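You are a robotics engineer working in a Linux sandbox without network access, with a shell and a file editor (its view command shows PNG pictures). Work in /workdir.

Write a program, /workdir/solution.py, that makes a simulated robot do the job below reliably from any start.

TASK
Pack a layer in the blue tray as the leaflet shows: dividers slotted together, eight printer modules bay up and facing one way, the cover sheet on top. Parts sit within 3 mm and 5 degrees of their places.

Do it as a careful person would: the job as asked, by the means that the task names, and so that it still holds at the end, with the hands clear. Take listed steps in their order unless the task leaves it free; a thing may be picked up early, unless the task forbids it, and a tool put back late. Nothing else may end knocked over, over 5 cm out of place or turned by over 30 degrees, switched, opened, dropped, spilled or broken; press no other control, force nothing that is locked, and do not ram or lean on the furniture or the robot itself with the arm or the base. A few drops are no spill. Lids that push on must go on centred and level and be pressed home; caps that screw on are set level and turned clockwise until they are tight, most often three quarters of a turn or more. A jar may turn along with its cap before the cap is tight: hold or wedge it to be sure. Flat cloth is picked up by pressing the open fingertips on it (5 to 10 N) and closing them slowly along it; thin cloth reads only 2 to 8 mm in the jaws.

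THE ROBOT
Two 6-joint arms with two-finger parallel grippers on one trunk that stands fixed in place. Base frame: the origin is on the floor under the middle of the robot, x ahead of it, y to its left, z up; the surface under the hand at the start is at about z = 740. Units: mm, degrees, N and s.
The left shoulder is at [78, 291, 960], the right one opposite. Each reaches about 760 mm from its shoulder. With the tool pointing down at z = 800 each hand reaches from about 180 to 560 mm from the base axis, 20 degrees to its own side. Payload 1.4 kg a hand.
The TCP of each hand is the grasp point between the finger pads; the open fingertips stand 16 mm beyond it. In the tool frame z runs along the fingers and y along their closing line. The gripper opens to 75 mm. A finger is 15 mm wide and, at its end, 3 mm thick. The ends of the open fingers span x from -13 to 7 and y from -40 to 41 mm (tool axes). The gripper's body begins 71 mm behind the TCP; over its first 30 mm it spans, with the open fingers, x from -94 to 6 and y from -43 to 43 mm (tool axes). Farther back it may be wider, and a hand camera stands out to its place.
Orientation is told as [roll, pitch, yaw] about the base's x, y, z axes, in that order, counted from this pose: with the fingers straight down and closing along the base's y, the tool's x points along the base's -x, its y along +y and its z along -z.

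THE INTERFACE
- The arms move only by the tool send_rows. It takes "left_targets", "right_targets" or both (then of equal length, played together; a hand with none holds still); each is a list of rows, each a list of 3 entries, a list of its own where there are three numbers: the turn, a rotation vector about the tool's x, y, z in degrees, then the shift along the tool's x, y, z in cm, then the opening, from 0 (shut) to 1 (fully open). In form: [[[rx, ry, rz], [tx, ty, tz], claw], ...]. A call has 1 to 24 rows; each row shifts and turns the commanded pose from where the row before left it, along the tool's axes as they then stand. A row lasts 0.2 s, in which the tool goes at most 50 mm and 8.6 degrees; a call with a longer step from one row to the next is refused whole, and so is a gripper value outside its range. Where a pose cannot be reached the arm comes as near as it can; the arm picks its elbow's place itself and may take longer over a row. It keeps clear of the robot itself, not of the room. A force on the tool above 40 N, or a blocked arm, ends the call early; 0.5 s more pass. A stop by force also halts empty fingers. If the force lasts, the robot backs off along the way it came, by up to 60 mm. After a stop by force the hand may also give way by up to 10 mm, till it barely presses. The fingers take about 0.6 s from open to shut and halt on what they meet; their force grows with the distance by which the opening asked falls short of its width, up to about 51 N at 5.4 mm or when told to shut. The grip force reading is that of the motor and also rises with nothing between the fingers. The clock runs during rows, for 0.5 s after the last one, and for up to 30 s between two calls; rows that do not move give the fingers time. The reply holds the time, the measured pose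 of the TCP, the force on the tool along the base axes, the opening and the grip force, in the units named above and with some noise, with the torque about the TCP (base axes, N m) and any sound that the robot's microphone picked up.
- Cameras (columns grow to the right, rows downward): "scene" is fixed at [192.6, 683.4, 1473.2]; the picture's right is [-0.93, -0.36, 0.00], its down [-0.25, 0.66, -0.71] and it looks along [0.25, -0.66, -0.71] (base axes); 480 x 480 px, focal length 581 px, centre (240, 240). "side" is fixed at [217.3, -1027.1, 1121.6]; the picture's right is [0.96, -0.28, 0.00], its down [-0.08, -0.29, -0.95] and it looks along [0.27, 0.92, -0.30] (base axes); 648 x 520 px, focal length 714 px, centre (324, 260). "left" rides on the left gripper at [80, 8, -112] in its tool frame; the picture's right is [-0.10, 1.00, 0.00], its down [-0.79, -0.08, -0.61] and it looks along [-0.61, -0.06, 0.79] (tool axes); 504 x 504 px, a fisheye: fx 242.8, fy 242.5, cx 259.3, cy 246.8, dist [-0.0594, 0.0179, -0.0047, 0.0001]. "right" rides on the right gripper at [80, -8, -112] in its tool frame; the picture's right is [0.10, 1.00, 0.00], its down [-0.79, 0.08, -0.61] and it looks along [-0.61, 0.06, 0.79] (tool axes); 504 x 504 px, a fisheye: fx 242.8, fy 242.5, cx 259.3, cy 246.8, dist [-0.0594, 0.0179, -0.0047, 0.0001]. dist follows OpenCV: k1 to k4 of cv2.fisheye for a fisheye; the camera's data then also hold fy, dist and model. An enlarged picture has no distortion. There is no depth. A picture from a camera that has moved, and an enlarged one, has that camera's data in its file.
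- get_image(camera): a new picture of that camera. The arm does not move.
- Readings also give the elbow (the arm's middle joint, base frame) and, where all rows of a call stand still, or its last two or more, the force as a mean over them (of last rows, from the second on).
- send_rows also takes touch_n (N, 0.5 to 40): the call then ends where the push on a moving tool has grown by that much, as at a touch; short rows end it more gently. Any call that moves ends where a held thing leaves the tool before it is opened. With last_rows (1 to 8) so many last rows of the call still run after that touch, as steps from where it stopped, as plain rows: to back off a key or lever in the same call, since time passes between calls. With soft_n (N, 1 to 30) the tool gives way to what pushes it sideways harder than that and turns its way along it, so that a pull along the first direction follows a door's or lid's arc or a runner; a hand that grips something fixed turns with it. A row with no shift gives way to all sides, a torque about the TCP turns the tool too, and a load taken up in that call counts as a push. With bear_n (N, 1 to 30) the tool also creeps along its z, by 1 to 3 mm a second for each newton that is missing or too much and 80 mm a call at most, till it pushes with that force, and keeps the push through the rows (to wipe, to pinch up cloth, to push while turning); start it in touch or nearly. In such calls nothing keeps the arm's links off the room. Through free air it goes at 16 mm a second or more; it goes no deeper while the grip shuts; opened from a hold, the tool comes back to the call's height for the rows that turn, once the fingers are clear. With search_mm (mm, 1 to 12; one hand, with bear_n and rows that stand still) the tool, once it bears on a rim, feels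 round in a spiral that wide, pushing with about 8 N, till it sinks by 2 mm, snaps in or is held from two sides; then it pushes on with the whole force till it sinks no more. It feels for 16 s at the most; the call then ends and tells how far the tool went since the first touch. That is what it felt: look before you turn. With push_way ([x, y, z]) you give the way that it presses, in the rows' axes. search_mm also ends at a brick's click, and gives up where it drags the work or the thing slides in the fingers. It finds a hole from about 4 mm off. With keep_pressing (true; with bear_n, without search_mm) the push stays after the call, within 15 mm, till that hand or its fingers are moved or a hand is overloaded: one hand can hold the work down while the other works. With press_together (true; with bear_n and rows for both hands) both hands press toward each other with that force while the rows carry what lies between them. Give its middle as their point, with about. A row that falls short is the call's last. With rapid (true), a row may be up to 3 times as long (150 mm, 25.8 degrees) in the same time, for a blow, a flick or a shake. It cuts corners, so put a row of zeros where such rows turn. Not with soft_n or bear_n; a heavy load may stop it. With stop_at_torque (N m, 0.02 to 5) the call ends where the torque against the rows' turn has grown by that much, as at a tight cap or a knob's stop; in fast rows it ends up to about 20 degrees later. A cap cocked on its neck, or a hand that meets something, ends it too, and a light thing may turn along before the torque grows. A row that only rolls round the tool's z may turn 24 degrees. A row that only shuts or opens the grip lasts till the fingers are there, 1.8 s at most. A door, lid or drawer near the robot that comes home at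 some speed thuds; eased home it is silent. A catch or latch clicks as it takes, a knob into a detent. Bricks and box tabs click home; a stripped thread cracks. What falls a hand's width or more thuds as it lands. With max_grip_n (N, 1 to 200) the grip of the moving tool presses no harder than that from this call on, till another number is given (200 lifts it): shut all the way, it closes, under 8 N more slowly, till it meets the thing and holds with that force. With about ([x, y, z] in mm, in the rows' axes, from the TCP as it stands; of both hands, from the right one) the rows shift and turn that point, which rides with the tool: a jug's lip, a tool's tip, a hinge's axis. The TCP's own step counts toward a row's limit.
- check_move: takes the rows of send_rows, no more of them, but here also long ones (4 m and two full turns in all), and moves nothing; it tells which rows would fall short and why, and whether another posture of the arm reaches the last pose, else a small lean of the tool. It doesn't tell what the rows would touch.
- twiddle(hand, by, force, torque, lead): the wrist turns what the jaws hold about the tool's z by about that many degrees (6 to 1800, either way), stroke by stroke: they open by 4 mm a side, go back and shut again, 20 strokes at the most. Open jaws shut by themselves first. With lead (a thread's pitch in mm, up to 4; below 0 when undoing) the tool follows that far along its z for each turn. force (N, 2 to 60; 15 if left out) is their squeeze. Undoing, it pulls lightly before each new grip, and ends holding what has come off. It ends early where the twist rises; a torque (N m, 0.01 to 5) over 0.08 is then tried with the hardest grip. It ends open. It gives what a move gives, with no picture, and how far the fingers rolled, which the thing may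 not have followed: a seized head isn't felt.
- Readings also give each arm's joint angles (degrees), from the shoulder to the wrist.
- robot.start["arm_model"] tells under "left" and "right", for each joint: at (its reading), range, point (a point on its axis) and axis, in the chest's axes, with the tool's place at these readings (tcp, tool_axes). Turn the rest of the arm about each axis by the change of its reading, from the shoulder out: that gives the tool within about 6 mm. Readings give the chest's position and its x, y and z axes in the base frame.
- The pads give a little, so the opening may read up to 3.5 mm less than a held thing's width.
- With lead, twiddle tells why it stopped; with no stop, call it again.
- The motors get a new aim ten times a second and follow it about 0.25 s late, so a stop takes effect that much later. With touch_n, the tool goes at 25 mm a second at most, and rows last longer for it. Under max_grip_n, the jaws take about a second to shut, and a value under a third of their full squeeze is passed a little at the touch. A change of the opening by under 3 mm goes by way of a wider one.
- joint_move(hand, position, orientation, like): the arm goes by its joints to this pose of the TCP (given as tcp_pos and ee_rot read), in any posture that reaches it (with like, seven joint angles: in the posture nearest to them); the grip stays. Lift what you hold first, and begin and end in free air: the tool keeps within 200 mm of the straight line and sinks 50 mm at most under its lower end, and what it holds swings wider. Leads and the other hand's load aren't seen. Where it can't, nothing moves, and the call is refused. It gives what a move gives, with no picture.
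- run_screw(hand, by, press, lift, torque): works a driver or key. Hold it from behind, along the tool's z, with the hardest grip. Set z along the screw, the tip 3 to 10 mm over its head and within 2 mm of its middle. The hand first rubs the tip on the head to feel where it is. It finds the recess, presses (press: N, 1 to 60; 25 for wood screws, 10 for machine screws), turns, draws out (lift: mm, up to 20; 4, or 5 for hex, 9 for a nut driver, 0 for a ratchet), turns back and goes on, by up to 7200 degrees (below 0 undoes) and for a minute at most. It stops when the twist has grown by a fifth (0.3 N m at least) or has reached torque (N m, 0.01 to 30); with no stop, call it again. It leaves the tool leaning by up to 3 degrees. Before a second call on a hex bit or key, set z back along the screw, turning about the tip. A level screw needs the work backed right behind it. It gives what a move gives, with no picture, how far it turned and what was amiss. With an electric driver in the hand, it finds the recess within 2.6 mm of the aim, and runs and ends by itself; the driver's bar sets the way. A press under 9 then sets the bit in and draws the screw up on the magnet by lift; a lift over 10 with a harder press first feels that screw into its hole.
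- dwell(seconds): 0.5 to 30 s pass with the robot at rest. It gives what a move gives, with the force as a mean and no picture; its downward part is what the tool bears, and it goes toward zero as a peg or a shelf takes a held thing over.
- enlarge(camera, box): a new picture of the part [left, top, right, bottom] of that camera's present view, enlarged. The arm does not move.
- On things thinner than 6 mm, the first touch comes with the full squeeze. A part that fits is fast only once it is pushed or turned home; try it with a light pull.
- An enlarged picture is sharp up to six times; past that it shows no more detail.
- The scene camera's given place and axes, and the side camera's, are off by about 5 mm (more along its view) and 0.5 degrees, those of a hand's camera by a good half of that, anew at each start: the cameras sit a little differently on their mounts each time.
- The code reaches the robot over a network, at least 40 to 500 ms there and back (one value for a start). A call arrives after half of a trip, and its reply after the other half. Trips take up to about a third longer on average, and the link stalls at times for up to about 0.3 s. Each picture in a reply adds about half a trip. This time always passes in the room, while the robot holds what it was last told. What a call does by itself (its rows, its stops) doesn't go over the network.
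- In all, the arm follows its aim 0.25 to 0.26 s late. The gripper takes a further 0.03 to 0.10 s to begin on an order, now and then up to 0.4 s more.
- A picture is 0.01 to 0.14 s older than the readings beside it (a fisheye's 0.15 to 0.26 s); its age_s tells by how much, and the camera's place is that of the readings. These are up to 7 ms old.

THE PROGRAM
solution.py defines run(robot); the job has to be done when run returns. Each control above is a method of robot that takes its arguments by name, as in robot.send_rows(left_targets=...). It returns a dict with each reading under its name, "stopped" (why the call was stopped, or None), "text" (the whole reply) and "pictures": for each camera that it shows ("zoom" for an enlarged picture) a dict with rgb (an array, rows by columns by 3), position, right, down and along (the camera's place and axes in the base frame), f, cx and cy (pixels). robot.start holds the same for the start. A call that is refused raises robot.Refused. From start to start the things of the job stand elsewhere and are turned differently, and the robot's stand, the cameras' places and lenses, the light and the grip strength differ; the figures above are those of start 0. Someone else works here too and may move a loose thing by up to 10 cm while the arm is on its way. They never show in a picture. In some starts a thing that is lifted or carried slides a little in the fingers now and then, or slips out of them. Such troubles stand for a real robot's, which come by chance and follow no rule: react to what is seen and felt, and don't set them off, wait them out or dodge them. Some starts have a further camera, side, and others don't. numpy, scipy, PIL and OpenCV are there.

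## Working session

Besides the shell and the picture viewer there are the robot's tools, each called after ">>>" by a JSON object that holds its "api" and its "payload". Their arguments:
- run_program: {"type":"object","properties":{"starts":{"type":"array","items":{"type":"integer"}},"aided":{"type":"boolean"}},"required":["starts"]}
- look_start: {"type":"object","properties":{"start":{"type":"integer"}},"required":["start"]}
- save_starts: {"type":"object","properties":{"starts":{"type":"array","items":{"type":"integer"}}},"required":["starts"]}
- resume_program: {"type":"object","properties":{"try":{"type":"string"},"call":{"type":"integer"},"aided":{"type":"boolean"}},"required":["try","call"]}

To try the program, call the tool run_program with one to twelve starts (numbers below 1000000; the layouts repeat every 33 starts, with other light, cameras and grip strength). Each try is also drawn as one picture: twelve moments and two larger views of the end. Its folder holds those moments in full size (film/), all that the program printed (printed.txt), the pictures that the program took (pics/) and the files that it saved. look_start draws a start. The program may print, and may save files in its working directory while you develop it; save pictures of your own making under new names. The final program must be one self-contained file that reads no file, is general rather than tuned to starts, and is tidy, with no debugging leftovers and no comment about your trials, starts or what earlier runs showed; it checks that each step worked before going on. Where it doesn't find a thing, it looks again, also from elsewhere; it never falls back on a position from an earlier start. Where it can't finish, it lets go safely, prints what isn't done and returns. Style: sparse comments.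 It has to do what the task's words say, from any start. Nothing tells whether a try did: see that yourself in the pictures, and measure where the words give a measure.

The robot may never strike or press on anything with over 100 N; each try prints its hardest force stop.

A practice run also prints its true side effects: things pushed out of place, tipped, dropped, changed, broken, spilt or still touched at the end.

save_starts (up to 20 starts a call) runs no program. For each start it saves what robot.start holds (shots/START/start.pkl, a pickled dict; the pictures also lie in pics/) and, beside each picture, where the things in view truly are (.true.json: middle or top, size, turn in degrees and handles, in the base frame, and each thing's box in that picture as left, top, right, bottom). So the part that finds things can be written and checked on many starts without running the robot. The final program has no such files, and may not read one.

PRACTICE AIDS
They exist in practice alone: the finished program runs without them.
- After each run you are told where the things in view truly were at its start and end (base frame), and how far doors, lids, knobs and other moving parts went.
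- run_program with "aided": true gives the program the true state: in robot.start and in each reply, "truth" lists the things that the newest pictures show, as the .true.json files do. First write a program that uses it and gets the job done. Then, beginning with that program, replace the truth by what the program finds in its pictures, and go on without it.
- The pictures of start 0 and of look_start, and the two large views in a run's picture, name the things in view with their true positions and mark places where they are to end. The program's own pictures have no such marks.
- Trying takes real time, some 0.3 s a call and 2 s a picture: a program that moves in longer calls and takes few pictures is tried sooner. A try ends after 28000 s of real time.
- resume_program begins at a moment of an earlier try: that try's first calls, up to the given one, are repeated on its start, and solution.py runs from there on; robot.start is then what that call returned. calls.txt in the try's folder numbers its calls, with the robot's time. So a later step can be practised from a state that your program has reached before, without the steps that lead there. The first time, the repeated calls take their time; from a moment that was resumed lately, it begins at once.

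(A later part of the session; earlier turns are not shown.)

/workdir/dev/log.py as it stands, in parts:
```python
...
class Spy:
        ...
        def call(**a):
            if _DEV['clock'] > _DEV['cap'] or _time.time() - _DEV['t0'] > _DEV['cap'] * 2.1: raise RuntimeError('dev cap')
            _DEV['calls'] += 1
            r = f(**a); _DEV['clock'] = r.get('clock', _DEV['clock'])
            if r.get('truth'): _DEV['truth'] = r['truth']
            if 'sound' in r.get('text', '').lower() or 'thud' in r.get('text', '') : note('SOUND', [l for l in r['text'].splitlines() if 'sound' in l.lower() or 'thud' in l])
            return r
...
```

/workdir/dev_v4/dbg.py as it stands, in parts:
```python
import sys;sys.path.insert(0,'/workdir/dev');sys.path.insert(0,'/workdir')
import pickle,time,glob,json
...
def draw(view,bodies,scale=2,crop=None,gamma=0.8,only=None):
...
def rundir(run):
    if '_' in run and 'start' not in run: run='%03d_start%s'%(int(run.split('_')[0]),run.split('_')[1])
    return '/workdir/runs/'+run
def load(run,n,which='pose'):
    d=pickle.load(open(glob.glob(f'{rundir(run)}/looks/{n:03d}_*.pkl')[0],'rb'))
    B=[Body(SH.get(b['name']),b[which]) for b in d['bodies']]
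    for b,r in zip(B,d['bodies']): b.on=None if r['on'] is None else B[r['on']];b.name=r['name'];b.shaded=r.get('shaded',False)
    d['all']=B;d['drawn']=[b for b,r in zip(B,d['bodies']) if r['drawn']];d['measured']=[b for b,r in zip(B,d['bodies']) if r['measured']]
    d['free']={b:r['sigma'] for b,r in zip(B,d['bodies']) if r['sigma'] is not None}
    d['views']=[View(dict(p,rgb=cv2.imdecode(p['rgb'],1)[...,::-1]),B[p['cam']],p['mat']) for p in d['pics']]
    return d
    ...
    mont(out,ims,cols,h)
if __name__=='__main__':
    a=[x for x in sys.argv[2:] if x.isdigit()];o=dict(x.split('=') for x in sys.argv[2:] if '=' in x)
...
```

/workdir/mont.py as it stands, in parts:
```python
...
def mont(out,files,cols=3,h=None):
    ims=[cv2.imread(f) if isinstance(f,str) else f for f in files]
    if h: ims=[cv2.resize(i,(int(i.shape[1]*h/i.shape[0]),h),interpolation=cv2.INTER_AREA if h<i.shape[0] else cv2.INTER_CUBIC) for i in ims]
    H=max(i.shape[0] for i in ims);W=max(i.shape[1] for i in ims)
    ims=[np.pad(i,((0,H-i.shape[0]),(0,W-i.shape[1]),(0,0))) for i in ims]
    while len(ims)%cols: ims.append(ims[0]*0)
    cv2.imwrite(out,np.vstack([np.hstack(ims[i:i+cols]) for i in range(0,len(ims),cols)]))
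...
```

>>> {"api": "run_program", "payload": {"starts": [132,135,138,142,145,149,151,154,156,159,161,163], "aided": true}}

```text
start 132: the program ran to its end; ended at 883 s after 651 calls; force stops 0; side effects: none; picture: runs/020_start132/film.png
truly, at the start (base frame, mm): blue layer tray middle [477.0, -142.0, 751.0], turned 96.0 degrees; long divider middle [355.0, -94.0, 756.0], turned -85.0 degrees; short divider middle [325.0, -96.0, 756.0], turned -85.0 degrees; short divider middle [296.0, -99.0, 756.0], turned -85.0 degrees; short divider middle [266.0, -101.0, 756.0], turned -85.0 degrees; finished printer module middle [241.0, 207.0, 760.0], turned 35.0 degrees; finished printer module middle [273.0, 86.0, 760.0], turned 97.0 degrees; finished printer module middle [348.0, 255.0, 759.0], turned 116.0 degrees; finished printer module middle [451.0, 100.0, 759.0], turned -11.0 degrees; finished printer module middle [455.0, 236.0, 759.0], turned -94.0 degrees; finished printer module middle [488.0, 339.0, 756.0], turned 4.0 degrees; finished printer module middle [607.0, 341.0, 756.0], turned 75.0 degrees; finished printer module middle [733.0, 141.0, 756.0], turned 114.0 degrees; cover sheet middle [374.0, -471.0, 776.0], turned 7.0 degrees; feed card middle [410.0, 185.0, 741.0], turned -90.0 degrees; divider rack middle [310.0, -97.0, 746.0], turned -85.0 degrees
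truly, at the end (base frame, mm): blue layer tray middle [476.0, -143.0, 751.0], turned 96.0 degrees; long divider middle [477.0, -142.0, 755.0], turned -84.0 degrees; short divider middle [476.0, -143.0, 755.0], turned -175.0 degrees; short divider middle [484.0, -224.0, 755.0], turned -174.0 degrees; short divider middle [468.0, -61.0, 755.0], turned -174.0 degrees; finished printer module middle [241.0, 207.0, 760.0], turned 35.0 degrees; finished printer module middle [515.0, -179.0, 760.0], turned -85.0 degrees; finished printer module middle [348.0, 255.0, 759.0], turned 116.0 degrees; finished printer module middle [524.0, -262.0, 760.0], turned -84.0 degrees; finished printer module middle [448.0, 243.0, 759.0], turned -92.0 degrees; finished printer module middle [488.0, 339.0, 756.0], turned 4.0 degrees; finished printer module middle [607.0, 341.0, 756.0], turned 75.0 degrees; finished printer module middle [733.0, 141.0, 756.0], turned 114.0 degrees; cover sheet middle [374.0, -471.0, 776.0], turned 7.0 degrees; network lead middle [305.0, 440.0, 743.0]; sheet rest middle [374.0, -471.0, 757.0], turned 7.0 degrees
Not done (a module does not go into its cell): module 3, module 4, module 5, module 6, module 7, module 8, checking the modules, the cover
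t 882 wall 1915 troubles 5  D [1.4 0.  0.8 0.7] P [1.1 0.5] C []

start 135: the program ran to its end; ended at 728 s after 543 calls; force stops 0; side effects: none; picture: runs/020_start135/film.png
truly, at the start (base frame, mm): blue layer tray middle [597.0, -109.0, 751.0], turned 97.0 degrees; long divider middle [471.0, -91.0, 756.0], turned -91.0 degrees; short divider middle [441.0, -91.0, 756.0], turned -91.0 degrees; short divider middle [411.0, -90.0, 756.0], turned -91.0 degrees; short divider middle [381.0, -90.0, 756.0], turned -91.0 degrees; finished printer module middle [341.0, 348.0, 758.0], turned 70.0 degrees; finished printer module middle [353.0, 180.0, 760.0], turned 147.0 degrees; finished printer module middle [720.0, 357.0, 756.0], turned -18.0 degrees; finished printer module middle [377.0, 65.0, 756.0], turned -125.0 degrees; finished printer module middle [581.0, 344.0, 760.0], turned 40.0 degrees; finished printer module middle [588.0, 132.0, 758.0], turned 44.0 degrees; finished printer module middle [463.0, 394.0, 756.0], turned -71.0 degrees; finished printer module middle [746.0, 178.0, 756.0], turned -120.0 degrees; cover sheet middle [498.0, -409.0, 776.0], turned -6.0 degrees; sheet rest middle [498.0, -409.0, 757.0], turned -6.0 degrees; network lead middle [405.0, 490.0, 743.0]
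truly, at the end (base frame, mm): blue layer tray middle [561.0, -118.0, 751.0], turned 96.0 degrees; long divider middle [561.0, -118.0, 755.0], turned -84.0 degrees; short divider middle [562.0, -119.0, 755.0], turned -174.0 degrees; short divider middle [570.0, -200.0, 755.0], turned -174.0 degrees; short divider middle [552.0, -36.0, 755.0], turned -174.0 degrees; finished printer module middle [603.0, -159.0, 760.0], turned -83.0 degrees; finished printer module middle [353.0, 180.0, 760.0], turned 147.0 degrees; finished printer module middle [720.0, 357.0, 756.0], turned -18.0 degrees; finished printer module middle [610.0, -237.0, 760.0], turned -84.0 degrees; finished printer module middle [581.0, 344.0, 760.0], turned 40.0 degrees; finished printer module middle [588.0, 132.0, 758.0], turned 44.0 degrees; finished printer module middle [465.0, 395.0, 756.0], turned -71.0 degrees; finished printer module middle [746.0, 178.0, 756.0], turned -120.0 degrees; cover sheet middle [498.0, -409.0, 776.0], turned -6.0 degrees; network lead middle [405.0, 490.0, 743.0]; sheet rest middle [498.0, -409.0, 757.0], turned -6.0 degrees
Not done (a module does not go into its cell): module 3, module 4, module 5, module 6, module 7, module 8, checking the modules, the cover
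t 728 wall 1657 troubles 5  D [0.  1.4 0.6 0.6] P [4.9 1.4] C []

start 138: the program ran to its end; ended at 591 s after 410 calls; force stops 0; side effects: none; picture: runs/020_start138/film.png
truly, at the start (base frame, mm): blue layer tray middle [580.0, -295.0, 751.0], turned -88.0 degrees; long divider middle [467.0, -294.0, 756.0], turned -94.0 degrees; short divider middle [437.0, -292.0, 756.0], turned -94.0 degrees; short divider middle [407.0, -290.0, 756.0], turned -94.0 degrees; short divider middle [377.0, -287.0, 756.0], turned -94.0 degrees; finished printer module middle [498.0, -18.0, 759.0], turned -164.0 degrees; finished printer module middle [344.0, -36.0, 759.0], turned -120.0 degrees; finished printer module middle [362.0, 209.0, 756.0], turned 12.0 degrees; finished printer module middle [453.0, 79.0, 759.0], turned 87.0 degrees; finished printer module middle [358.0, -147.0, 756.0], turned -156.0 degrees; finished printer module middle [527.0, 185.0, 756.0], turned 130.0 degrees; finished printer module middle [744.0, 95.0, 756.0], turned 11.0 degrees; finished printer module middle [648.0, -67.0, 758.0], turned 74.0 degrees; cover sheet middle [486.0, -608.0, 776.0], turned -4.0 degrees; power lead middle [404.0, 400.0, 743.0]; divider rack middle [422.0, -291.0, 746.0], turned -94.0 degrees
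truly, at the end (base frame, mm): blue layer tray middle [566.0, -293.0, 751.0], turned -88.0 degrees; long divider middle [566.0, -292.0, 755.0], turned -88.0 degrees; short divider middle [566.0, -293.0, 755.0], turned -178.0 degrees; short divider middle [569.0, -374.0, 755.0], turned -178.0 degrees; short divider middle [564.0, -211.0, 755.0], turned -178.0 degrees; finished printer module middle [498.0, -18.0, 759.0], turned -164.0 degrees; finished printer module middle [610.0, -415.0, 760.0], turned -86.0 degrees; finished printer module middle [362.0, 209.0, 756.0], turned 12.0 degrees; finished printer module middle [453.0, 79.0, 759.0], turned 87.0 degrees; finished printer module middle [358.0, -147.0, 756.0], turned -156.0 degrees; finished printer module middle [527.0, 185.0, 756.0], turned 130.0 degrees; finished printer module middle [744.0, 95.0, 756.0], turned 11.0 degrees; finished printer module middle [648.0, -67.0, 758.0], turned 74.0 degrees; cover sheet middle [486.0, -608.0, 776.0], turned -4.0 degrees; power lead middle [404.0, 400.0, 743.0]; network lead middle [405.0, 290.0, 743.0]
Not done (the tray was lost from sight): module 1, module 2, module 3, module 4, module 5, module 6, module 7, module 8, checking the modules, the cover
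t 590 wall 1295 troubles 5  D [1.  0.  1.  0.9] P [4.7] C []

start 142: the program ran to its end; ended at 739 s after 573 calls; force stops 0; side effects: none; picture: runs/020_start142/film.png
truly, at the start (base frame, mm): blue layer tray middle [606.0, -109.0, 751.0], turned -101.0 degrees; long divider middle [433.0, -44.0, 756.0], turned -89.0 degrees; short divider middle [403.0, -44.0, 756.0], turned -89.0 degrees; short divider middle [373.0, -44.0, 756.0], turned -89.0 degrees; short divider middle [343.0, -45.0, 756.0], turned -89.0 degrees; finished printer module middle [352.0, 268.0, 759.0], turned -174.0 degrees; finished printer module middle [346.0, 114.0, 758.0], turned 126.0 degrees; finished printer module middle [467.0, 286.0, 759.0], turned -87.0 degrees; finished printer module middle [467.0, 184.0, 759.0], turned -89.0 degrees; finished printer module middle [555.0, 225.0, 759.0], turned -79.0 degrees; finished printer module middle [768.0, 282.0, 756.0], turned -1.0 degrees; finished printer module middle [643.0, 286.0, 759.0], turned -90.0 degrees; finished printer module middle [667.0, 170.0, 759.0], turned -180.0 degrees; cover sheet middle [546.0, -420.0, 776.0], turned 4.0 degrees; divider rack middle [388.0, -44.0, 746.0], turned -89.0 degrees; network lead middle [405.0, 490.0, 743.0]
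truly, at the end (base frame, mm): blue layer tray middle [603.0, -109.0, 751.0], turned -101.0 degrees; long divider middle [604.0, -109.0, 755.0], turned -101.0 degrees; short divider middle [604.0, -110.0, 755.0], turned 169.0 degrees; short divider middle [588.0, -190.0, 755.0], turned 169.0 degrees; short divider middle [619.0, -29.0, 755.0], turned 169.0 degrees; finished printer module middle [354.0, 273.0, 759.0], turned -172.0 degrees; finished printer module middle [632.0, -157.0, 760.0], turned -101.0 degrees; finished printer module middle [467.0, 286.0, 759.0], turned -87.0 degrees; finished printer module middle [617.0, -238.0, 760.0], turned -100.0 degrees; finished printer module middle [555.0, 225.0, 759.0], turned -79.0 degrees; finished printer module middle [768.0, 282.0, 756.0], turned -1.0 degrees; finished printer module middle [643.0, 286.0, 759.0], turned -90.0 degrees; finished printer module middle [667.0, 170.0, 759.0], turned -180.0 degrees; cover sheet middle [546.0, -420.0, 776.0], turned 4.0 degrees; network lead middle [405.0, 490.0, 743.0]; power lead middle [404.0, 600.0, 743.0]
Not done (a module does not go into its cell): module 3, module 4, module 5, module 6, module 7, module 8, checking the modules, the cover
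t 739 wall 1648 troubles 5  D [1.  1.4 0.8 0.6] P [2.7 3.5] C []

start 145: the program ran to its end; ended at 481 s after 334 calls; force stops 0; side effects: none; picture: runs/020_start145/film.png
truly, at the start (base frame, mm): blue layer tray middle [477.0, -126.0, 751.0], turned 92.0 degrees; long divider middle [355.0, -141.0, 756.0], turned -96.0 degrees; short divider middle [325.0, -138.0, 756.0], turned -96.0 degrees; short divider middle [295.0, -135.0, 756.0], turned -96.0 degrees; short divider middle [265.0, -132.0, 756.0], turned -96.0 degrees; finished printer module middle [225.0, 261.0, 758.0], turned 98.0 degrees; finished printer module middle [356.0, 147.0, 759.0], turned 42.0 degrees; finished printer module middle [367.0, 253.0, 759.0], turned 170.0 degrees; finished printer module middle [473.0, 122.0, 759.0], turned 117.0 degrees; finished printer module middle [478.0, 274.0, 759.0], turned -163.0 degrees; finished printer module middle [758.0, 164.0, 756.0], turned 175.0 degrees; finished printer module middle [356.0, 350.0, 756.0], turned -179.0 degrees; finished printer module middle [610.0, 144.0, 758.0], turned -29.0 degrees; cover sheet middle [350.0, -452.0, 776.0], turned -4.0 degrees; feed card middle [410.0, 185.0, 741.0], turned -90.0 degrees; sheet rest middle [350.0, -452.0, 757.0], turned -4.0 degrees
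truly, at the end (base frame, mm): blue layer tray middle [477.0, -127.0, 751.0], turned 92.0 degrees; long divider middle [477.0, -127.0, 755.0], turned -88.0 degrees; short divider middle [477.0, -126.0, 755.0], turned -178.0 degrees; short divider middle [479.0, -209.0, 755.0], turned -178.0 degrees; short divider middle [475.0, -45.0, 755.0], turned -179.0 degrees; finished printer module middle [225.0, 261.0, 758.0], turned 98.0 degrees; finished printer module middle [517.0, -248.0, 760.0], turned -88.0 degrees; finished printer module middle [367.0, 253.0, 759.0], turned 170.0 degrees; finished printer module middle [473.0, 122.0, 759.0], turned 117.0 degrees; finished printer module middle [478.0, 274.0, 759.0], turned -163.0 degrees; finished printer module middle [758.0, 164.0, 756.0], turned 175.0 degrees; finished printer module middle [356.0, 350.0, 756.0], turned -179.0 degrees; finished printer module middle [610.0, 144.0, 758.0], turned -29.0 degrees; cover sheet middle [350.0, -452.0, 776.0], turned -4.0 degrees; network lead middle [305.0, 440.0, 743.0]; sheet rest middle [350.0, -452.0, 757.0], turned -4.0 degrees
Not done (a module was missed): module 2, module 3, module 4, module 5, module 6, module 7, module 8, checking the modules, the cover
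t 481 wall 967 troubles 5  D [0.  1.  0.9 0.9] P [1.] C []

start 149: the program ran to its end; ended at 956 s after 731 calls; force stops 0; side effects: none; picture: runs/020_start149/film.png
truly, at the start (base frame, mm): blue layer tray middle [608.0, -263.0, 751.0], turned 97.0 degrees; long divider middle [458.0, -277.0, 756.0], turned -99.0 degrees; short divider middle [428.0, -273.0, 756.0], turned -99.0 degrees; short divider middle [398.0, -268.0, 756.0], turned -99.0 degrees; short divider middle [369.0, -263.0, 756.0], turned -99.0 degrees; finished printer module middle [355.0, 159.0, 759.0], turned 177.0 degrees; finished printer module middle [379.0, 34.0, 759.0], turned -93.0 degrees; finished printer module middle [625.0, 260.0, 756.0], turned -145.0 degrees; finished printer module middle [467.0, 34.0, 759.0], turned -89.0 degrees; finished printer module middle [360.0, -129.0, 756.0], turned 43.0 degrees; finished printer module middle [496.0, 187.0, 758.0], turned 123.0 degrees; finished printer module middle [611.0, 102.0, 759.0], turned -52.0 degrees; finished printer module middle [744.0, 99.0, 756.0], turned 168.0 degrees; cover sheet middle [608.0, -561.0, 776.0], turned 1.0 degrees; power lead middle [404.0, 450.0, 743.0]; network lead middle [405.0, 340.0, 743.0]
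truly, at the end (base frame, mm): blue layer tray middle [570.0, -256.0, 751.0], turned 98.0 degrees; long divider middle [570.0, -256.0, 755.0], turned -82.0 degrees; short divider middle [570.0, -256.0, 755.0], turned -172.0 degrees; short divider middle [581.0, -337.0, 755.0], turned -172.0 degrees; short divider middle [558.0, -174.0, 755.0], turned -172.0 degrees; finished printer module middle [355.0, 159.0, 759.0], turned 177.0 degrees; finished printer module middle [621.0, -374.0, 760.0], turned -82.0 degrees; finished printer module middle [625.0, 260.0, 756.0], turned -145.0 degrees; finished printer module middle [611.0, -293.0, 760.0], turned -82.0 degrees; finished printer module middle [360.0, -129.0, 756.0], turned 43.0 degrees; finished printer module middle [496.0, 187.0, 758.0], turned 123.0 degrees; finished printer module middle [612.0, 102.0, 759.0], turned -52.0 degrees; finished printer module middle [744.0, 99.0, 756.0], turned 168.0 degrees; cover sheet middle [608.0, -561.0, 776.0], turned 1.0 degrees; power lead middle [404.0, 450.0, 743.0]; network lead middle [405.0, 340.0, 743.0]
Not done (a module does not go into its cell): module 3, module 4, module 5, module 6, module 7, module 8, checking the modules, the cover
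t 955 wall 2087 troubles 5  D [0.  0.  0.5 1. ] P [1.3 1.4] C []

start 151: the program ran to its end; ended at 893 s after 612 calls; force stops 0; side effects: none; picture: runs/020_start151/film.png
truly, at the start (base frame, mm): blue layer tray middle [504.0, -300.0, 751.0], turned -85.0 degrees; long divider middle [390.0, -280.0, 756.0], turned -90.0 degrees; short divider middle [360.0, -280.0, 756.0], turned -90.0 degrees; short divider middle [330.0, -280.0, 756.0], turned -90.0 degrees; short divider middle [300.0, -280.0, 756.0], turned -90.0 degrees; finished printer module middle [308.0, 85.0, 759.0], turned 100.0 degrees; finished printer module middle [304.0, -155.0, 756.0], turned 101.0 degrees; finished printer module middle [568.0, 141.0, 760.0], turned -33.0 degrees; finished printer module middle [365.0, -34.0, 759.0], turned 114.0 degrees; finished printer module middle [511.0, -1.0, 759.0], turned -9.0 degrees; finished printer module middle [346.0, 199.0, 756.0], turned -171.0 degrees; finished printer module middle [759.0, 57.0, 756.0], turned 127.0 degrees; finished printer module middle [621.0, -23.0, 760.0], turned -158.0 degrees; cover sheet middle [448.0, -608.0, 776.0], turned 8.0 degrees; power lead middle [354.0, 400.0, 743.0]; network lead middle [355.0, 290.0, 743.0]
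truly, at the end (base frame, mm): blue layer tray middle [503.0, -297.0, 751.0], turned -85.0 degrees; long divider middle [503.0, -297.0, 755.0], turned -85.0 degrees; short divider middle [503.0, -297.0, 755.0], turned -175.0 degrees; short divider middle [510.0, -379.0, 755.0], turned -175.0 degrees; short divider middle [497.0, -215.0, 755.0], turned -175.0 degrees; finished printer module middle [542.0, -336.0, 760.0], turned -85.0 degrees; finished printer module middle [529.0, -171.0, 760.0], turned -86.0 degrees; finished printer module middle [474.0, -341.0, 760.0], turned -86.0 degrees; finished printer module middle [536.0, -254.0, 760.0], turned -84.0 degrees; finished printer module middle [549.0, -418.0, 760.0], turned -85.0 degrees; finished printer module middle [479.0, -422.0, 760.0], turned -86.0 degrees; finished printer module middle [759.0, 57.0, 756.0], turned 127.0 degrees; finished printer module middle [466.0, -259.0, 760.0], turned -84.0 degrees; cover sheet middle [448.0, -608.0, 776.0], turned 8.0 degrees; power lead middle [354.0, 400.0, 743.0]; power plug middle [454.0, 426.0, 746.0], turned -90.0 degrees
Not done (no module can be brought to its cell): module 8, checking the modules, the cover
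t 893 wall 1853 troubles 5  D [0.  0.  0.3 1.2] P [1.3 1.9 2.3 1.9 1.6 0.6 1.5] C []

start 154: the program ran to its end; ended at 1144 s after 857 calls; force stops 0; side effects: none; picture: runs/020_start154/film.png
truly, at the start (base frame, mm): blue layer tray middle [431.0, -206.0, 751.0], turned -76.0 degrees; long divider middle [290.0, -180.0, 756.0], turned -90.0 degrees; short divider middle [260.0, -180.0, 756.0], turned -90.0 degrees; short divider middle [230.0, -180.0, 756.0], turned -90.0 degrees; short divider middle [200.0, -180.0, 756.0], turned -90.0 degrees; finished printer module middle [227.0, 295.0, 756.0], turned 126.0 degrees; finished printer module middle [228.0, 83.0, 759.0], turned -93.0 degrees; finished printer module middle [317.0, 184.0, 759.0], turned -88.0 degrees; finished printer module middle [316.0, 82.0, 759.0], turned -90.0 degrees; finished printer module middle [474.0, 323.0, 756.0], turned -171.0 degrees; finished printer module middle [550.0, 114.0, 758.0], turned 165.0 degrees; finished printer module middle [415.0, 183.0, 759.0], turned 36.0 degrees; finished printer module middle [215.0, -31.0, 756.0], turned -155.0 degrees; cover sheet middle [317.0, -516.0, 776.0], turned -9.0 degrees; feed card middle [359.0, 132.0, 741.0], turned -91.0 degrees; divider rack middle [245.0, -180.0, 746.0], turned -90.0 degrees
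truly, at the end (base frame, mm): blue layer tray middle [431.0, -205.0, 751.0], turned -76.0 degrees; long divider middle [431.0, -206.0, 755.0], turned 104.0 degrees; short divider middle [431.0, -205.0, 755.0], turned -166.0 degrees; short divider middle [451.0, -285.0, 755.0], turned -166.0 degrees; short divider middle [411.0, -126.0, 755.0], turned -166.0 degrees; finished printer module middle [406.0, -254.0, 760.0], turned -76.0 degrees; finished printer module middle [474.0, -237.0, 760.0], turned -76.0 degrees; finished printer module middle [435.0, -78.0, 760.0], turned -76.0 degrees; finished printer module middle [494.0, -315.0, 760.0], turned -76.0 degrees; finished printer module middle [387.0, -175.0, 760.0], turned -75.0 degrees; finished printer module middle [367.0, -94.0, 760.0], turned -76.0 degrees; finished printer module middle [426.0, -333.0, 760.0], turned -77.0 degrees; finished printer module middle [454.0, -158.0, 760.0], turned -75.0 degrees; cover sheet middle [431.0, -204.0, 777.0], turned 104.0 degrees; sheet rest middle [317.0, -516.0, 757.0], turned -9.0 degrees; network plug middle [357.0, 416.0, 747.0], turned -90.0 degrees
t 1144 wall 2539 troubles 4  D [1.  0.  0.5 0.6] P [1.2 1.1 0.8 1.1 1.3 0.3 0.8 1.6] C [1.]

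start 156: the program ran to its end; ended at 728 s after 502 calls; force stops 0; side effects: none; picture: runs/020_start156/film.png
truly, at the start (base frame, mm): blue layer tray middle [462.0, -116.0, 751.0], turned -82.0 degrees; long divider middle [326.0, -135.0, 756.0], turned -89.0 degrees; short divider middle [296.0, -135.0, 756.0], turned -89.0 degrees; short divider middle [266.0, -136.0, 756.0], turned -89.0 degrees; short divider middle [236.0, -137.0, 756.0], turned -89.0 degrees; finished printer module middle [378.0, 328.0, 756.0], turned 180.0 degrees; finished printer module middle [239.0, 289.0, 758.0], turned -68.0 degrees; finished printer module middle [421.0, 145.0, 759.0], turned -88.0 degrees; finished printer module middle [491.0, 365.0, 756.0], turned 26.0 degrees; finished printer module middle [455.0, 236.0, 759.0], turned -94.0 degrees; finished printer module middle [252.0, -12.0, 756.0], turned 86.0 degrees; finished printer module middle [689.0, 164.0, 756.0], turned -145.0 degrees; finished printer module middle [304.0, 134.0, 759.0], turned -94.0 degrees; cover sheet middle [355.0, -463.0, 776.0], turned -15.0 degrees; divider rack middle [281.0, -136.0, 746.0], turned -89.0 degrees; feed card middle [410.0, 185.0, 741.0], turned -90.0 degrees
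truly, at the end (base frame, mm): blue layer tray middle [462.0, -114.0, 751.0], turned -82.0 degrees; long divider middle [462.0, -115.0, 755.0], turned -82.0 degrees; short divider middle [462.0, -114.0, 755.0], turned -172.0 degrees; short divider middle [474.0, -195.0, 755.0], turned -172.0 degrees; short divider middle [450.0, -33.0, 755.0], turned -172.0 degrees; finished printer module middle [378.0, 328.0, 756.0], turned 180.0 degrees; finished printer module middle [239.0, 289.0, 758.0], turned -68.0 degrees; finished printer module middle [516.0, -231.0, 760.0], turned -81.0 degrees; finished printer module middle [491.0, 365.0, 756.0], turned 26.0 degrees; finished printer module middle [491.0, -68.0, 760.0], turned -82.0 degrees; finished printer module middle [252.0, -12.0, 756.0], turned 86.0 degrees; finished printer module middle [689.0, 164.0, 756.0], turned -145.0 degrees; finished printer module middle [502.0, -150.0, 760.0], turned -81.0 degrees; cover sheet middle [355.0, -463.0, 776.0], turned -15.0 degrees; network lead middle [305.0, 440.0, 743.0]; sheet rest middle [355.0, -463.0, 757.0], turned -15.0 degrees
Not done (the tray was lost from sight): module 4, module 5, module 6, module 7, module 8, checking the modules, the cover
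t 728 wall 1668 troubles 6  D [1.  0.  0.6 0.6] P [2.2 0.5 0.5] C []

start 159: the program ran to its end; ended at 1192 s after 810 calls; force stops 0; side effects: none; picture: runs/020_start159/film.png
truly, at the start (base frame, mm): blue layer tray middle [529.0, -292.0, 751.0], turned -97.0 degrees; long divider middle [362.0, -327.0, 756.0], turned -90.0 degrees; short divider middle [332.0, -327.0, 756.0], turned -90.0 degrees; short divider middle [302.0, -327.0, 756.0], turned -90.0 degrees; short divider middle [272.0, -327.0, 756.0], turned -90.0 degrees; finished printer module middle [302.0, 15.0, 759.0], turned 157.0 degrees; finished printer module middle [316.0, -85.0, 760.0], turned 53.0 degrees; finished printer module middle [375.0, 134.0, 758.0], turned -112.0 degrees; finished printer module middle [417.0, -38.0, 759.0], turned -85.0 degrees; finished printer module middle [496.0, 71.0, 759.0], turned -89.0 degrees; finished printer module middle [504.0, -31.0, 759.0], turned -86.0 degrees; finished printer module middle [758.0, 32.0, 756.0], turned -51.0 degrees; finished printer module middle [582.0, 12.0, 759.0], turned 101.0 degrees; cover sheet middle [436.0, -625.0, 776.0], turned -10.0 degrees; divider rack middle [317.0, -327.0, 746.0], turned -90.0 degrees; power lead middle [354.0, 400.0, 743.0]
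truly, at the end (base frame, mm): blue layer tray middle [530.0, -286.0, 751.0], turned -97.0 degrees; long divider middle [530.0, -287.0, 755.0], turned -97.0 degrees; short divider middle [530.0, -287.0, 755.0], turned -7.0 degrees; short divider middle [520.0, -368.0, 755.0], turned -7.0 degrees; short divider middle [541.0, -205.0, 755.0], turned -7.0 degrees; finished printer module middle [302.0, 15.0, 759.0], turned 157.0 degrees; finished printer module middle [561.0, -332.0, 760.0], turned -97.0 degrees; finished printer module middle [373.0, 132.0, 758.0], turned -112.0 degrees; finished printer module middle [550.0, -414.0, 760.0], turned -98.0 degrees; finished printer module middle [580.0, -169.0, 760.0], turned -97.0 degrees; finished printer module middle [571.0, -251.0, 760.0], turned -98.0 degrees; finished printer module middle [758.0, 32.0, 756.0], turned -51.0 degrees; finished printer module middle [582.0, 12.0, 759.0], turned 101.0 degrees; cover sheet middle [436.0, -625.0, 776.0], turned -10.0 degrees; power lead middle [354.0, 400.0, 743.0]; divider rack middle [317.0, -327.0, 746.0], turned -91.0 degrees
Not done (the tray was lost from sight): module 5, module 6, module 7, module 8, checking the modules, the cover
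t 1191 wall 2422 troubles 5  D [1.  1.  0.6 1.1] P [1.6 1.7 0.9 1.9] C []

start 161: the program ran to its end; ended at 668 s after 471 calls; force stops 0; side effects: none; picture: runs/020_start161/film.png
truly, at the start (base frame, mm): blue layer tray middle [514.0, -168.0, 751.0], turned -77.0 degrees; long divider middle [359.0, -122.0, 756.0], turned -92.0 degrees; short divider middle [329.0, -121.0, 756.0], turned -92.0 degrees; short divider middle [299.0, -119.0, 756.0], turned -92.0 degrees; short divider middle [269.0, -118.0, 756.0], turned -92.0 degrees; finished printer module middle [342.0, 126.0, 759.0], turned 35.0 degrees; finished printer module middle [235.0, 130.0, 760.0], turned 23.0 degrees; finished printer module middle [230.0, 227.0, 760.0], turned 126.0 degrees; finished printer module middle [264.0, 14.0, 756.0], turned -17.0 degrees; finished printer module middle [454.0, 299.0, 758.0], turned -5.0 degrees; finished printer module middle [458.0, 93.0, 758.0], turned 71.0 degrees; finished printer module middle [663.0, 332.0, 756.0], turned -37.0 degrees; finished printer module middle [575.0, 139.0, 758.0], turned 169.0 degrees; cover sheet middle [376.0, -440.0, 776.0], turned 2.0 degrees; feed card middle [410.0, 185.0, 741.0], turned -90.0 degrees; divider rack middle [314.0, -120.0, 746.0], turned -92.0 degrees
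truly, at the end (base frame, mm): blue layer tray middle [514.0, -168.0, 751.0], turned -78.0 degrees; long divider middle [514.0, -167.0, 755.0], turned 102.0 degrees; short divider middle [514.0, -168.0, 755.0], turned -168.0 degrees; short divider middle [532.0, -248.0, 755.0], turned -168.0 degrees; short divider middle [497.0, -88.0, 755.0], turned -168.0 degrees; finished printer module middle [576.0, -280.0, 760.0], turned -76.0 degrees; finished printer module middle [235.0, 130.0, 760.0], turned 23.0 degrees; finished printer module middle [230.0, 227.0, 760.0], turned 126.0 degrees; finished printer module middle [556.0, -200.0, 760.0], turned -78.0 degrees; finished printer module middle [457.0, 300.0, 758.0], turned -5.0 degrees; finished printer module middle [458.0, 93.0, 758.0], turned 71.0 degrees; finished printer module middle [663.0, 332.0, 756.0], turned -37.0 degrees; finished printer module middle [575.0, 139.0, 758.0], turned 169.0 degrees; cover sheet middle [376.0, -440.0, 776.0], turned 2.0 degrees; network lead middle [305.0, 440.0, 743.0]; sheet rest middle [376.0, -440.0, 757.0], turned 2.0 degrees
Not done (no module can be brought to its cell): module 3, module 4, module 5, module 6, module 7, module 8, checking the modules, the cover
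t 668 wall 1529 troubles 5  D [1.  0.  1.  0.2] P [2.4 1.1] C []

start 163: the program ran to its end; ended at 863 s after 560 calls; force stops 0; side effects: none; picture: runs/020_start163/film.png
truly, at the start (base frame, mm): blue layer tray middle [421.0, -251.0, 751.0], turned -85.0 degrees; long divider middle [297.0, -270.0, 756.0], turned -92.0 degrees; short divider middle [267.0, -269.0, 756.0], turned -92.0 degrees; short divider middle [237.0, -268.0, 756.0], turned -92.0 degrees; short divider middle [207.0, -267.0, 756.0], turned -92.0 degrees; finished printer module middle [190.0, 126.0, 758.0], turned -20.0 degrees; finished printer module middle [216.0, 233.0, 756.0], turned 166.0 degrees; finished printer module middle [384.0, 190.0, 760.0], turned 31.0 degrees; finished printer module middle [302.0, -10.0, 760.0], turned 92.0 degrees; finished printer module middle [214.0, -92.0, 756.0], turned -178.0 degrees; finished printer module middle [360.0, 82.0, 759.0], turned -160.0 degrees; finished printer module middle [549.0, 140.0, 760.0], turned -63.0 degrees; finished printer module middle [500.0, -2.0, 759.0], turned -165.0 degrees; cover sheet middle [355.0, -550.0, 776.0], turned 4.0 degrees; divider rack middle [252.0, -268.0, 746.0], turned -92.0 degrees; feed card middle [360.0, 85.0, 741.0], turned -90.0 degrees
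truly, at the end (base frame, mm): blue layer tray middle [421.0, -251.0, 751.0], turned -85.0 degrees; long divider middle [420.0, -251.0, 755.0], turned -85.0 degrees; short divider middle [421.0, -251.0, 755.0], turned -175.0 degrees; short divider middle [427.0, -333.0, 755.0], turned -175.0 degrees; short divider middle [414.0, -170.0, 755.0], turned 4.0 degrees; finished printer module middle [190.0, 126.0, 758.0], turned -20.0 degrees; finished printer module middle [216.0, 233.0, 756.0], turned 166.0 degrees; finished printer module middle [387.0, 186.0, 760.0], turned 31.0 degrees; finished printer module middle [459.0, -290.0, 760.0], turned -85.0 degrees; finished printer module middle [443.0, -126.0, 760.0], turned -82.0 degrees; finished printer module middle [467.0, -370.0, 760.0], turned -85.0 degrees; finished printer module middle [549.0, 140.0, 760.0], turned -63.0 degrees; finished printer module middle [451.0, -207.0, 760.0], turned -85.0 degrees; cover sheet middle [355.0, -550.0, 776.0], turned 4.0 degrees; power plug middle [354.0, 424.0, 746.0], turned -90.0 degrees; power plug middle [354.0, 476.0, 746.0], turned -90.0 degrees
Not done (the tray was lost from sight): module 5, module 6, module 7, module 8, checking the modules, the cover
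t 862 wall 1875 troubles 8  D [1.  0.  1.2 0.7] P [1.3 2.2 0.6 1.3] C []
```

```bash
cd /workdir && cat > lg <<'E'
#!/bin/bash
# lg run start from-pattern [n]
grep -v '^      [A-Z]' runs/0$1_start$2/log.txt | grep -v '] look ' | grep -v nudge | sed -n "/$3/,\$p" | sed 's/  */ /g; s/\[ /[/g; s/ \]/]/g' | cut -c1-${W:-170} | head -${4:-60}
E
chmod +x lg; for s in 132 135 138 142 145 149 151 154 156 159 161 163; do echo "== $s $(grep -h TRY runs/020_start$s/log.txt | awk '{printf $4" "}') $(grep -h 'STEP module 1' runs/020_start$s/log.txt)"; grep TROUBLE runs/020_start$s/log.txt | cut -d' ' -f1,5- | tr '\n' ';'; echo; done
```

```text
== 132 L1 L1 L2 S2 S2 S1 S2  [328 436] STEP module 1
[500 (2,) a module does not sit in the fingers as it should;[527 (2,) a module does not sit in the fingers as it should;[553 (2,) a module does not sit in the fingers as it should;[589 (2,) a module does not sit in the fingers as it should;[643 (2,) a module does not go into its cell;
== 135 L2 S2 S2 S2  [244 349] STEP module 1
[391 (2,) a module does not go into its cell;[432 (2,) a module does not go into its cell;[465 (2,) a module does not go into its cell;[500 (2,) a module does not go into its cell;[535 (2,) a module does not go into its cell;
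== 138 L2 S2 S2 S2  [247 325] STEP module 1
[294 (0,) a module was not where it had been;[337 (0,) the tray was lost from sight;[360 (0,) the tray was lost from sight;[381 (0,) the tray was lost from sight;[403 (0,) the tray was lost from sight;
== 142 L2 S2 S2 S2  [241 311] STEP module 1
[388 (2,) a module does not sit in the fingers as it should;[436 (2,) a module does not sit in the fingers as it should;[484 (2,) a module does not go into its cell;[523 (2,) a module does not go into its cell;[565 (2,) a module does not go into its cell;
== 145 L2 S2 S2 S2  [218 310] STEP module 1
[279 (1,) a module was missed;[290 (1,) a module was missed;[304 (1,) a module was missed;[319 (1,) a module was missed;[331 (1,) a module was missed;
== 149 L1 L2 S2 S2 S2  [282 400] STEP module 1
[591 (2,) a module does not go into its cell;[623 (2,) a module does not go into its cell;[654 (2,) a module does not go into its cell;[689 (2,) a module does not go into its cell;[723 (2,) a module does not go into its cell;
== 151 L1 L0 L2 S2 S2 S2  [261 372] STEP module 1
[611 (7,) no module can be brought to its cell;[611 (7,) no module can be brought to its cell;[611 (7,) no module can be brought to its cell;[611 (7,) no module can be brought to its cell;[611 (7,) no module can be brought to its cell;
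== 154 L0 L0 L2 S2 S2 S2 S2 S2 S2 S2  [355 478] STEP module 1
[448 (2,) the tray was lost from sight;[466 (2,) the tray was lost from sight;[587 (5,) a module was not where it had been;[827 () the cover or the tray was lost from sight;
== 156 L2 S2 S2 S2 S2  [234 327] STEP module 1
[245 (0,) the right arm was stopped: stopped in row 5 (right hand): the held thing left the tool; the commanded pose is now the measured one;[431 (3,) the tray was lost from sight;[450 (3,) the tray was lost from sight;[468 (3,) the tray was lost from sight;[476 (3,) the tray was lost from sight;[494 (3,) the tray was lost from sight;
== 159 L2 S2 S2 S2  [254 405] STEP module 1
[743 (4,) the tray was lost from sight;[756 (4,) the tray was lost from sight;[767 (4,) the tray was lost from sight;[784 (4,) the tray was lost from sight;[803 (4,) the tray was lost from sight;
== 161 L2 S2 S2 S2  [234 354] STEP module 1
[342 (2,) a module does not go into its cell;[381 (2,) a module does not go into its cell;[421 (2,) a module does not go into its cell;[463 (2,) a module does not go into its cell;[464 (2,) no module can be brought to its cell;
== 163 L2 S2 S2 S2  [237 324] STEP module 1
[294 (1,) a module was not where it had been;[378 (3,) the tray was lost from sight;[394 (3,) the tray was lost from sight;[465 (4,) the tray was lost from sight;[486 (4,) the tray was lost from sight;[510 (4,) the tray was lost from sight;[530 (4,) the tray was lost from sight;[550 (4,) the tray was lost from sight;
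```

```bash
cd /workdir && ./lg 20 132 'STEP module 1' 75
```

```text
[328 436] STEP module 1
[328 436] MOVE 0 right cell 1.64 [449.89 101.39 757.89] -11.44 grip 3.5 1.0 [525.88 -257.81 760.]
[333 445] at module [0.66 2.4 5.26 0.62 0.67 0.29] [0.99 0.88 0.93] vs truth [-0.01 3.61 4.17] yaw -0.1 tilt 0
[339 454] gripped 3.1 [-4.69 -1.88 -2.91 0.31 -0.54 -0.12]
[341 456] held [-33.1 -3.76 11.73] [-0.34 -0.97 -0.26 1.27 0.52 0.44] [0.94 0.88 0.96]
[345 462] held [-33.13 -4.88 12.14] [0.13 0.75 -0.29 -0.68 -0.31 -0.39] [0.78 0.7 0.55]
[349 467] watch [-1.5 0.48 5.5 0.07 -0.1 0.34] in hand [-0.03 -0.01 -0.11 0.15 -0.06 -0.13] [0.94 0.98 0.99] [0.89 0.75 0.78]
[355 474] watch [0.91 -0.11 2.79 0.13 -0.26 0.05] in hand [-0.04 -0.02 -0.13 0.22 -0.05 -0.14] [0.94 0.98 0.99] [0.86 0.86 0.78]
[358 476] watch [-0.49 -0.29 4.16 -0.14 0.18 0.07] in hand [-0.05 -0.02 -0.14 0.27 -0.05 -0.14] [0.94 0.98 0.99] [0.9 0.78 0.77]
[363 481] watch [0.36 1.41 2.61 0.25 -0.08 -0.04] in hand [-0.04 -0.02 -0.13 0.23 -0.06 -0.14] [0.94 0.98 0.99] [0.89 0.79 0.81]
[366 483] watch [0.42 0.13 3.67 -0.12 -0.13 0.19] in hand [-0.05 -0.02 -0.13 0.23 -0.05 -0.14] [0.94 0.98 0.99] [0.88 0.79 0.8]
[369 486] watch [0.17 -0.17 1.97 -0.13 -0.03 -0.04] in hand [-0.04 -0.02 -0.13 0.19 -0.05 -0.14] [0.94 0.98 0.99] [0.89 0.8 0.81]
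[375 492] packed 0 [0.29 0.41 0.1 0.11 -0.09 -0.1] moved [0.09 0.43] [0.95 0.99 0.99] [123. 34. 20.]/0/0
[375 492] STEP module 2
[375 492] MOVE 1 right cell 8.0 [271.68 88.84 759.54] 96.6 grip 1.6 8.0 [517.13 -176.72 760.]
[378 498] at module [1.47 -3.94 3.23 0.41 -1.9 -0.74] [0.83 0.94 0.95] vs truth [0.97 4.39 4.06] yaw -0.4 tilt 22
[382 505] gripped 2.7 [0.06 -0.29 -0.64 -0.36 -0.55 -0.19]
[384 506] held [-3.04 -27.75 6.62] [0.49 -0.31 -0.6 -2.22 0.45 0.33] [0.88 0.9 0.96]
[389 516] held [-3.06 -27.85 6.94] [0.25 -0.41 -2.01 -3.51 0. -0.47] [0.96 0.94 0.98]
[393 521] watch [-1.22 -1.11 4.43 -0.77 0.43 0.32] in hand [-0.02 -0.17 -0.28 -0.64 0.08 -0.04] [0.82 0.99 0.98] [0.67 0.97 0.95]
[399 528] watch [-1.75 0.09 1.81 -1.21 0.03 -0.08] in hand [-0.08 -0.36 -0.6 -1.46 0.18 -0.03] [0.82 0.99 0.98] [0.6 0.99 0.94]
[402 530] watch [-1.87 -1.53 2.98 -0.05 0.16 0.25] in hand [-0.16 -0.37 -0.66 -1.36 0.15 -0.04] [0.81 0.99 0.98] [0.67 0.97 0.96]
[408 537] watch [-2.3 0.56 0.53 0.2 0.24 0.12] in hand [-0.16 -0.46 -0.71 -1.59 0.17 -0.04] [0.8 0.99 0.98] [0.66 0.99 0.97]
[411 539] watch [-1.28 -1.01 2.49 -0.41 0.07 0.16] in hand [-0.2 -0.44 -0.78 -1.59 0.14 0.03] [0.8 0.99 0.98] [0.6 0.97 0.92]
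[417 546] watch [-1.35 0.58 0.37 -0.02 -0.36 0.06] in hand [-0.17 -0.41 -0.69 -1.57 0.12 0.01] [0.82 0.99 0.98] [0.6 0.98 0.93]
[423 553] packed 1 [-0.76 4.04 0.02 0.04 -0.16 0.04] moved [1.04 3.53] [0.88 0.97 0.96] [40. 39. 20.]/0/0 [123. 35. 20.]/0/0
[423 553] MOVE 1 right cell 0.0 [522.09 -177. 760.02] -84.2 grip 3.5 0.0 [518.15 -178.16 760.]
[428 560] at module [0.64 -0.77 -0.02 0.04 0.15 -0.17] [0.95 0.99 0.99] vs truth [2.39 1.29 0.] yaw -0.4 tilt 0
[433 569] gripped 3.4 [-2.65 1.46 -1.26 -0.17 -0.53 -0.04]
[435 571] held [-33.13 -6.58 7.36] [-0.16 -2.06 0.61 0.02 -0.05 -0.03] [0.81 0.9 0.95]
[439 575] held [-33.1 -6.51 7.47] [-0.03 0. -0.03 0.32 -0.08 0.05] [0.82 0.65 0.58]
[443 580] watch [-0.67 1.28 5.42 -0.19 0.21 0.11] in hand [-0. -0.03 -0.14 -0.18 0.13 -0.17] [0.94 0.96 0.97] [0.93 0.99 0.98]
[449 587] watch [-0.11 2.15 1.92 -0.63 -0.36 -0.34] in hand [-0. -0.04 -0.16 -0.12 0.12 -0.15] [0.91 0.96 0.97] [0.93 0.99 0.98]
[452 589] watch [1.46 -0.56 2.43 -0.31 0.05 -0.09] in hand [0.01 -0.05 -0.14 -0.17 0.14 -0.15] [0.94 0.96 0.97] [0.93 0.98 0.97]
[458 596] watch [-0.71 0.12 1.17 -0.84 0.45 -0.73] in hand [-0.05 0.02 -0.16 -0.23 0.04 -0.25] [0.92 0.96 0.97] [0.93 0.97 0.96]
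[464 603] packed 1 [-0.54 0.06 0.01 0.03 -0.02 -0.61] moved [0.23 0.07] [0.95 0.99 0.99] [41. 35. 20.]/-1/0 [123. 35. 20.]/0/0
[464 603] STEP module 3
[464 603] MOVE 2 left cell 2.8 [452.99 237.51 759.55] -94.25 grip 3.5 2.8 [508.89 -95.54 760.]
[467 609] at module [-3.09 -0.92 -2.29 1.28 0.64 0.61] [0.81 0.83 0.91] vs truth [-2.75 4.67 -1.71] yaw 0.4 tilt 0
[470 614] gripped 3.6 [2.3 0.14 0.4 0.02 0.19 -0.02]
[472 616] held [-33.15 -6.3 6.75] [-0.2 -0.41 0.42 -0. 0.22 0.25] [0.93 0.94 0.99]
[477 625] held [-33.05 -6.01 6.88] [-0.13 -0.19 -0.13 0.12 0.02 0.16] [0.85 0.87 0.89]
[483 633] watch [-1.43 4.24 6.23 0.51 -0.26 0.36] in hand [0.02 -0.04 -0.09 0.22 0.06 -0.04] [0.48 0.4 0.39] [0.93 0.92 0.97]
[485 636] held [-33.04 -6.14 6.78] [-0. 0.06 0.03 -0.12 0.11 -0.12] [0.68 0.82 0.85]
[487 636] watch [3.69 1.63 35.37 0.15 -0.13 -0.12] in hand [0.11 0.27 -0.06 -0.02 0.11 0.04] [0.68 0.72 0.79] [0.94 0.93 0.95]
[492 643] watch [-0.16 -1.94 2.02 0.13 0.55 -0.34] in hand [0.06 -0.06 -0.02 0.36 0.45 -0.22] [0.39 0.71 0.84] [0.92 0.96 0.98]
[500 660] TROUBLE fill_cell (2,) a module does not sit in the fingers as it should
[501 662] MOVE 2 left cell 2.8 [450.5 242.57 757.86] -93.01 grip 3.5 2.8 [508.8 -95.47 760.]
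[504 664] at module [-1.21 0.7 -0.35 0.16 -0.48 0.18] [0.85 0.81 0.9] vs truth [-2.74 4.75 -1.46] yaw 0.2 tilt 0
[508 671] gripped 3.1 [-0.17 -0.47 -0.55 0.15 0.1 0.01]
[510 673] held [-33.09 -4.89 9.1] [-0.23 -0.49 0.24 -0.03 0.09 0.11] [0.97 0.94 0.99]
[514 679] held [-33.06 -4.68 9.11] [-0.04 -0.18 0. 0. -0.01 0.06] [0.72 0.84 0.87]
[519 686] watch [-1.03 3.25 5.74 -0.02 -0.1 0.16] in hand [0.01 -0.02 -0.04 0.06 -0.04 0.03] [0.43 0.41 0.39] [0.9 0.94 0.96]
[527 704] TROUBLE fill_cell (2,) a module does not sit in the fingers as it should
[528 705] MOVE 2 left cell 2.8 [447.56 242.6 759.22] -92.82 grip 3.5 2.8 [507.77 -96.6 760.]
[531 707] at module [-0.84 0.72 -1.47 0.41 0.02 0.1] [0.85 0.86 0.93] vs truth [-2.69 4.42 -1.24] yaw 0.3 tilt 0
[535 714] gripped 3.2 [-1.87 -0.56 -1.13 0.21 -0.44 0.2]
[537 716] held [-33.08 -3.6 10.92] [-0.26 -0.7 0.03 -0.16 0.11 0.15] [0.97 0.94 0.99]
[541 722] held [-33.06 -3.45 10.95] [-0.05 -0.13 -0.14 0.01 0.19 0.03] [0.69 0.87 0.86]
[545 727] watch [-1.96 1.65 4.96 -0.03 0.03 0.27] in hand [-0. -0.02 -0.08 0.09 0.02 0.02] [0.54 0.42 0.43] [0.9 0.94 0.96]
[553 744] TROUBLE fill_cell (2,) a module does not sit in the fingers as it should
[554 746] MOVE 2 left cell 2.8 [446.24 244.07 758.84] -92.67 grip 3.5 2.8 [508.16 -96.12 760.]
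[557 748] at module [-0.11 0.79 -1.23 0.16 -0.25 -0.01] [0.85 0.71 0.85] vs truth [-2.97 3.16 -1.39] yaw 0.3 tilt 0
[561 756] gripped 3.2 [-0.64 -0.15 -0.39 0.05 -0.26 -0.]
[563 758] held [-33.08 -4.07 9.33] [-0.24 -0.75 0.32 -0.09 0.1 0.09] [0.97 0.94 0.99]
[567 764] held [-33.1 -3.91 9.35] [0.01 -0.12 -0.04 0.05 0.05 0.04] [0.72 0.88 0.88]
[571 770] watch [-3.33 0.5 2.35 1.32 1.57 -0.75] in hand [0.28 0.02 0.55 1.78 1.09 -1.] [0.48 0.69 0.72] [0.93 0.92 0.97]
[573 773] held [-34.56 -5.6 10.15] [1.36 2.25 -0.78 0.55 0.07 0.77] [0.61 0.68 0.66]
[575 773] watch [1.79 1.3 27.34 0.69 0.25 0.43] in hand [0.1 0.31 -0.1 0.08 0.05 -0.14] [0.51 0.69 0.67] [0.95 0.94 0.97]
[581 781] watch [-0.39 0.32 3. 2.7 0.47 0.09] in hand [0. 0.26 1.04 2.75 0.5 -0.17] [0.37 0.73 0.81] [0.93 0.93 0.93]
[589 798] TROUBLE fill_cell (2,) a module does not sit in the fingers as it should
[590 800] MOVE 2 left cell 2.8 [446.19 243.63 757.64] -91.58 grip 3.5 2.8 [508.25 -95.28 760.]
[593 803] at module [-1.64 -1.65 0.12 -0.41 -0.32 -0.75] [0.87 0.87 0.94] vs truth [-3.42 3.31 -1.22] yaw 0.7 tilt 0
[597 809] gripped 3.6 [1.84 0.15 0.31 0.04 0.21 0.13]
[599 811] held [-33.04 -5.98 7.23] [-0.29 -0.58 0.13 -0.07 0.08 0.19] [0.97 0.94 0.99]
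```

```bash
cd /workdir && cat > dev/lk.py <<'E'
"""python dev/lk.py run call... : looks made at these calls"""
import sys;sys.path.insert(0,'/workdir/dev')
from dbg import *
import re
def at(run,call,k=-1):
    L=[int(m.group(1)) for l in open(rundir(run)+'/log.txt') for m in [re.match(r'\[%d \d+\] look (\d+)'%call,l)] if m];return L[k]
if __name__=='__main__':
    o={k:eval(v) for k,v in(x.split('=') for x in sys.argv[1:] if '=' in x)};ims=[]
    for a in sys.argv[1:]:
        if '=' in a: continue
        run,*calls=a.split(':')
        for c in calls:
            c=c.split('.');n=at(run,int(c[0]),int(c[1]) if len(c)>1 else 0);d=load(run,n)
            for i,v in enumerate(d['views']):
                if o.get('view',i)!=i and len(d['views'])>1: continue
                im=draw(v,[] if o.get('bare') else d['drawn'],2,o.get('crop'),only=d['measured']);cv2.putText(im,'%s %s %d %s'%(run,c[0],n,d['tag']),(8,34),0,1.1,(0,255,255),2);ims.append(im)
    mont('m.png',ims,o.get('cols',3),o.get('h',640))
E
grep -h watch runs/020_start135/log.txt | grep -v look | tail -8 | cut -c1-180; python dev/lk.py 20_132:483:492:485 20_135:385 view=1 cols=2 h=800
```

```text
[500 671]    watch [ 0.6  -2.    3.59  0.19 -0.18 -0.11] in hand [ 0.  0.  0. -0.  0. -0.] [0.35 0.46 0.2 ] [0.65 0.93 0.94]
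[509 682]    watch [ 9.27  6.21 21.05  1.3  -1.62 -0.25] in hand [ 0.38  0.58  0.37 -0.31  0.41  0.18] [0.36 0.62 0.62] [0.67 0.91 0.89]
[513 684]    watch [ 0.26 -0.36 26.07 -0.14  0.75  0.2 ] in hand [0.17 0.4  0.05 0.13 0.28 0.15] [0.49 0.79 0.78] [0.88 0.93 0.97]
[516 688]    watch [ 0.79 -0.61  4.34  0.22 -0.14 -0.02] in hand [0. 0. 0. 0. 0. 0.] [0.35 0.46 0.2 ] [0.63 0.93 0.94]
[520 690]    watch [  0.47  -1.81  22.54 -18.42   0.11   0.63] in hand [ 0.56  0.69  0.09 -0.06  0.12 -0.16] [0.53 0.58 0.73] [0.83 0.94 0.96]
[525 697]    watch [ 8.01  1.96 29.71 -0.82 -0.73 -0.45] in hand [ 0.44  0.81 -0.62 -1.89 -0.18  0.08] [0.73 0.63 0.72] [0.5  0.6  0.93]
[529 700]    watch [ 3.66  3.81 38.64 21.7  -1.37 -1.24] in hand [-0.14  0.06 -0.01  0.58  0.28 -0.05] [0.78 0.82 0.84] [0.5  0.62 0.9 ]
[535 708]    watch [-3.8  -1.96  2.59 -0.62  0.01  0.22] in hand [0. 0. 0. 0. 0. 0.] [0.35 0.46 0.2 ] [0.71 0.79 0.83]
```

```bash
cd /workdir && python dev/lk.py 20_132:483:492:485 20_135:500:520:525 view=1 cols=3 h=660
```

```text
(no output)
```

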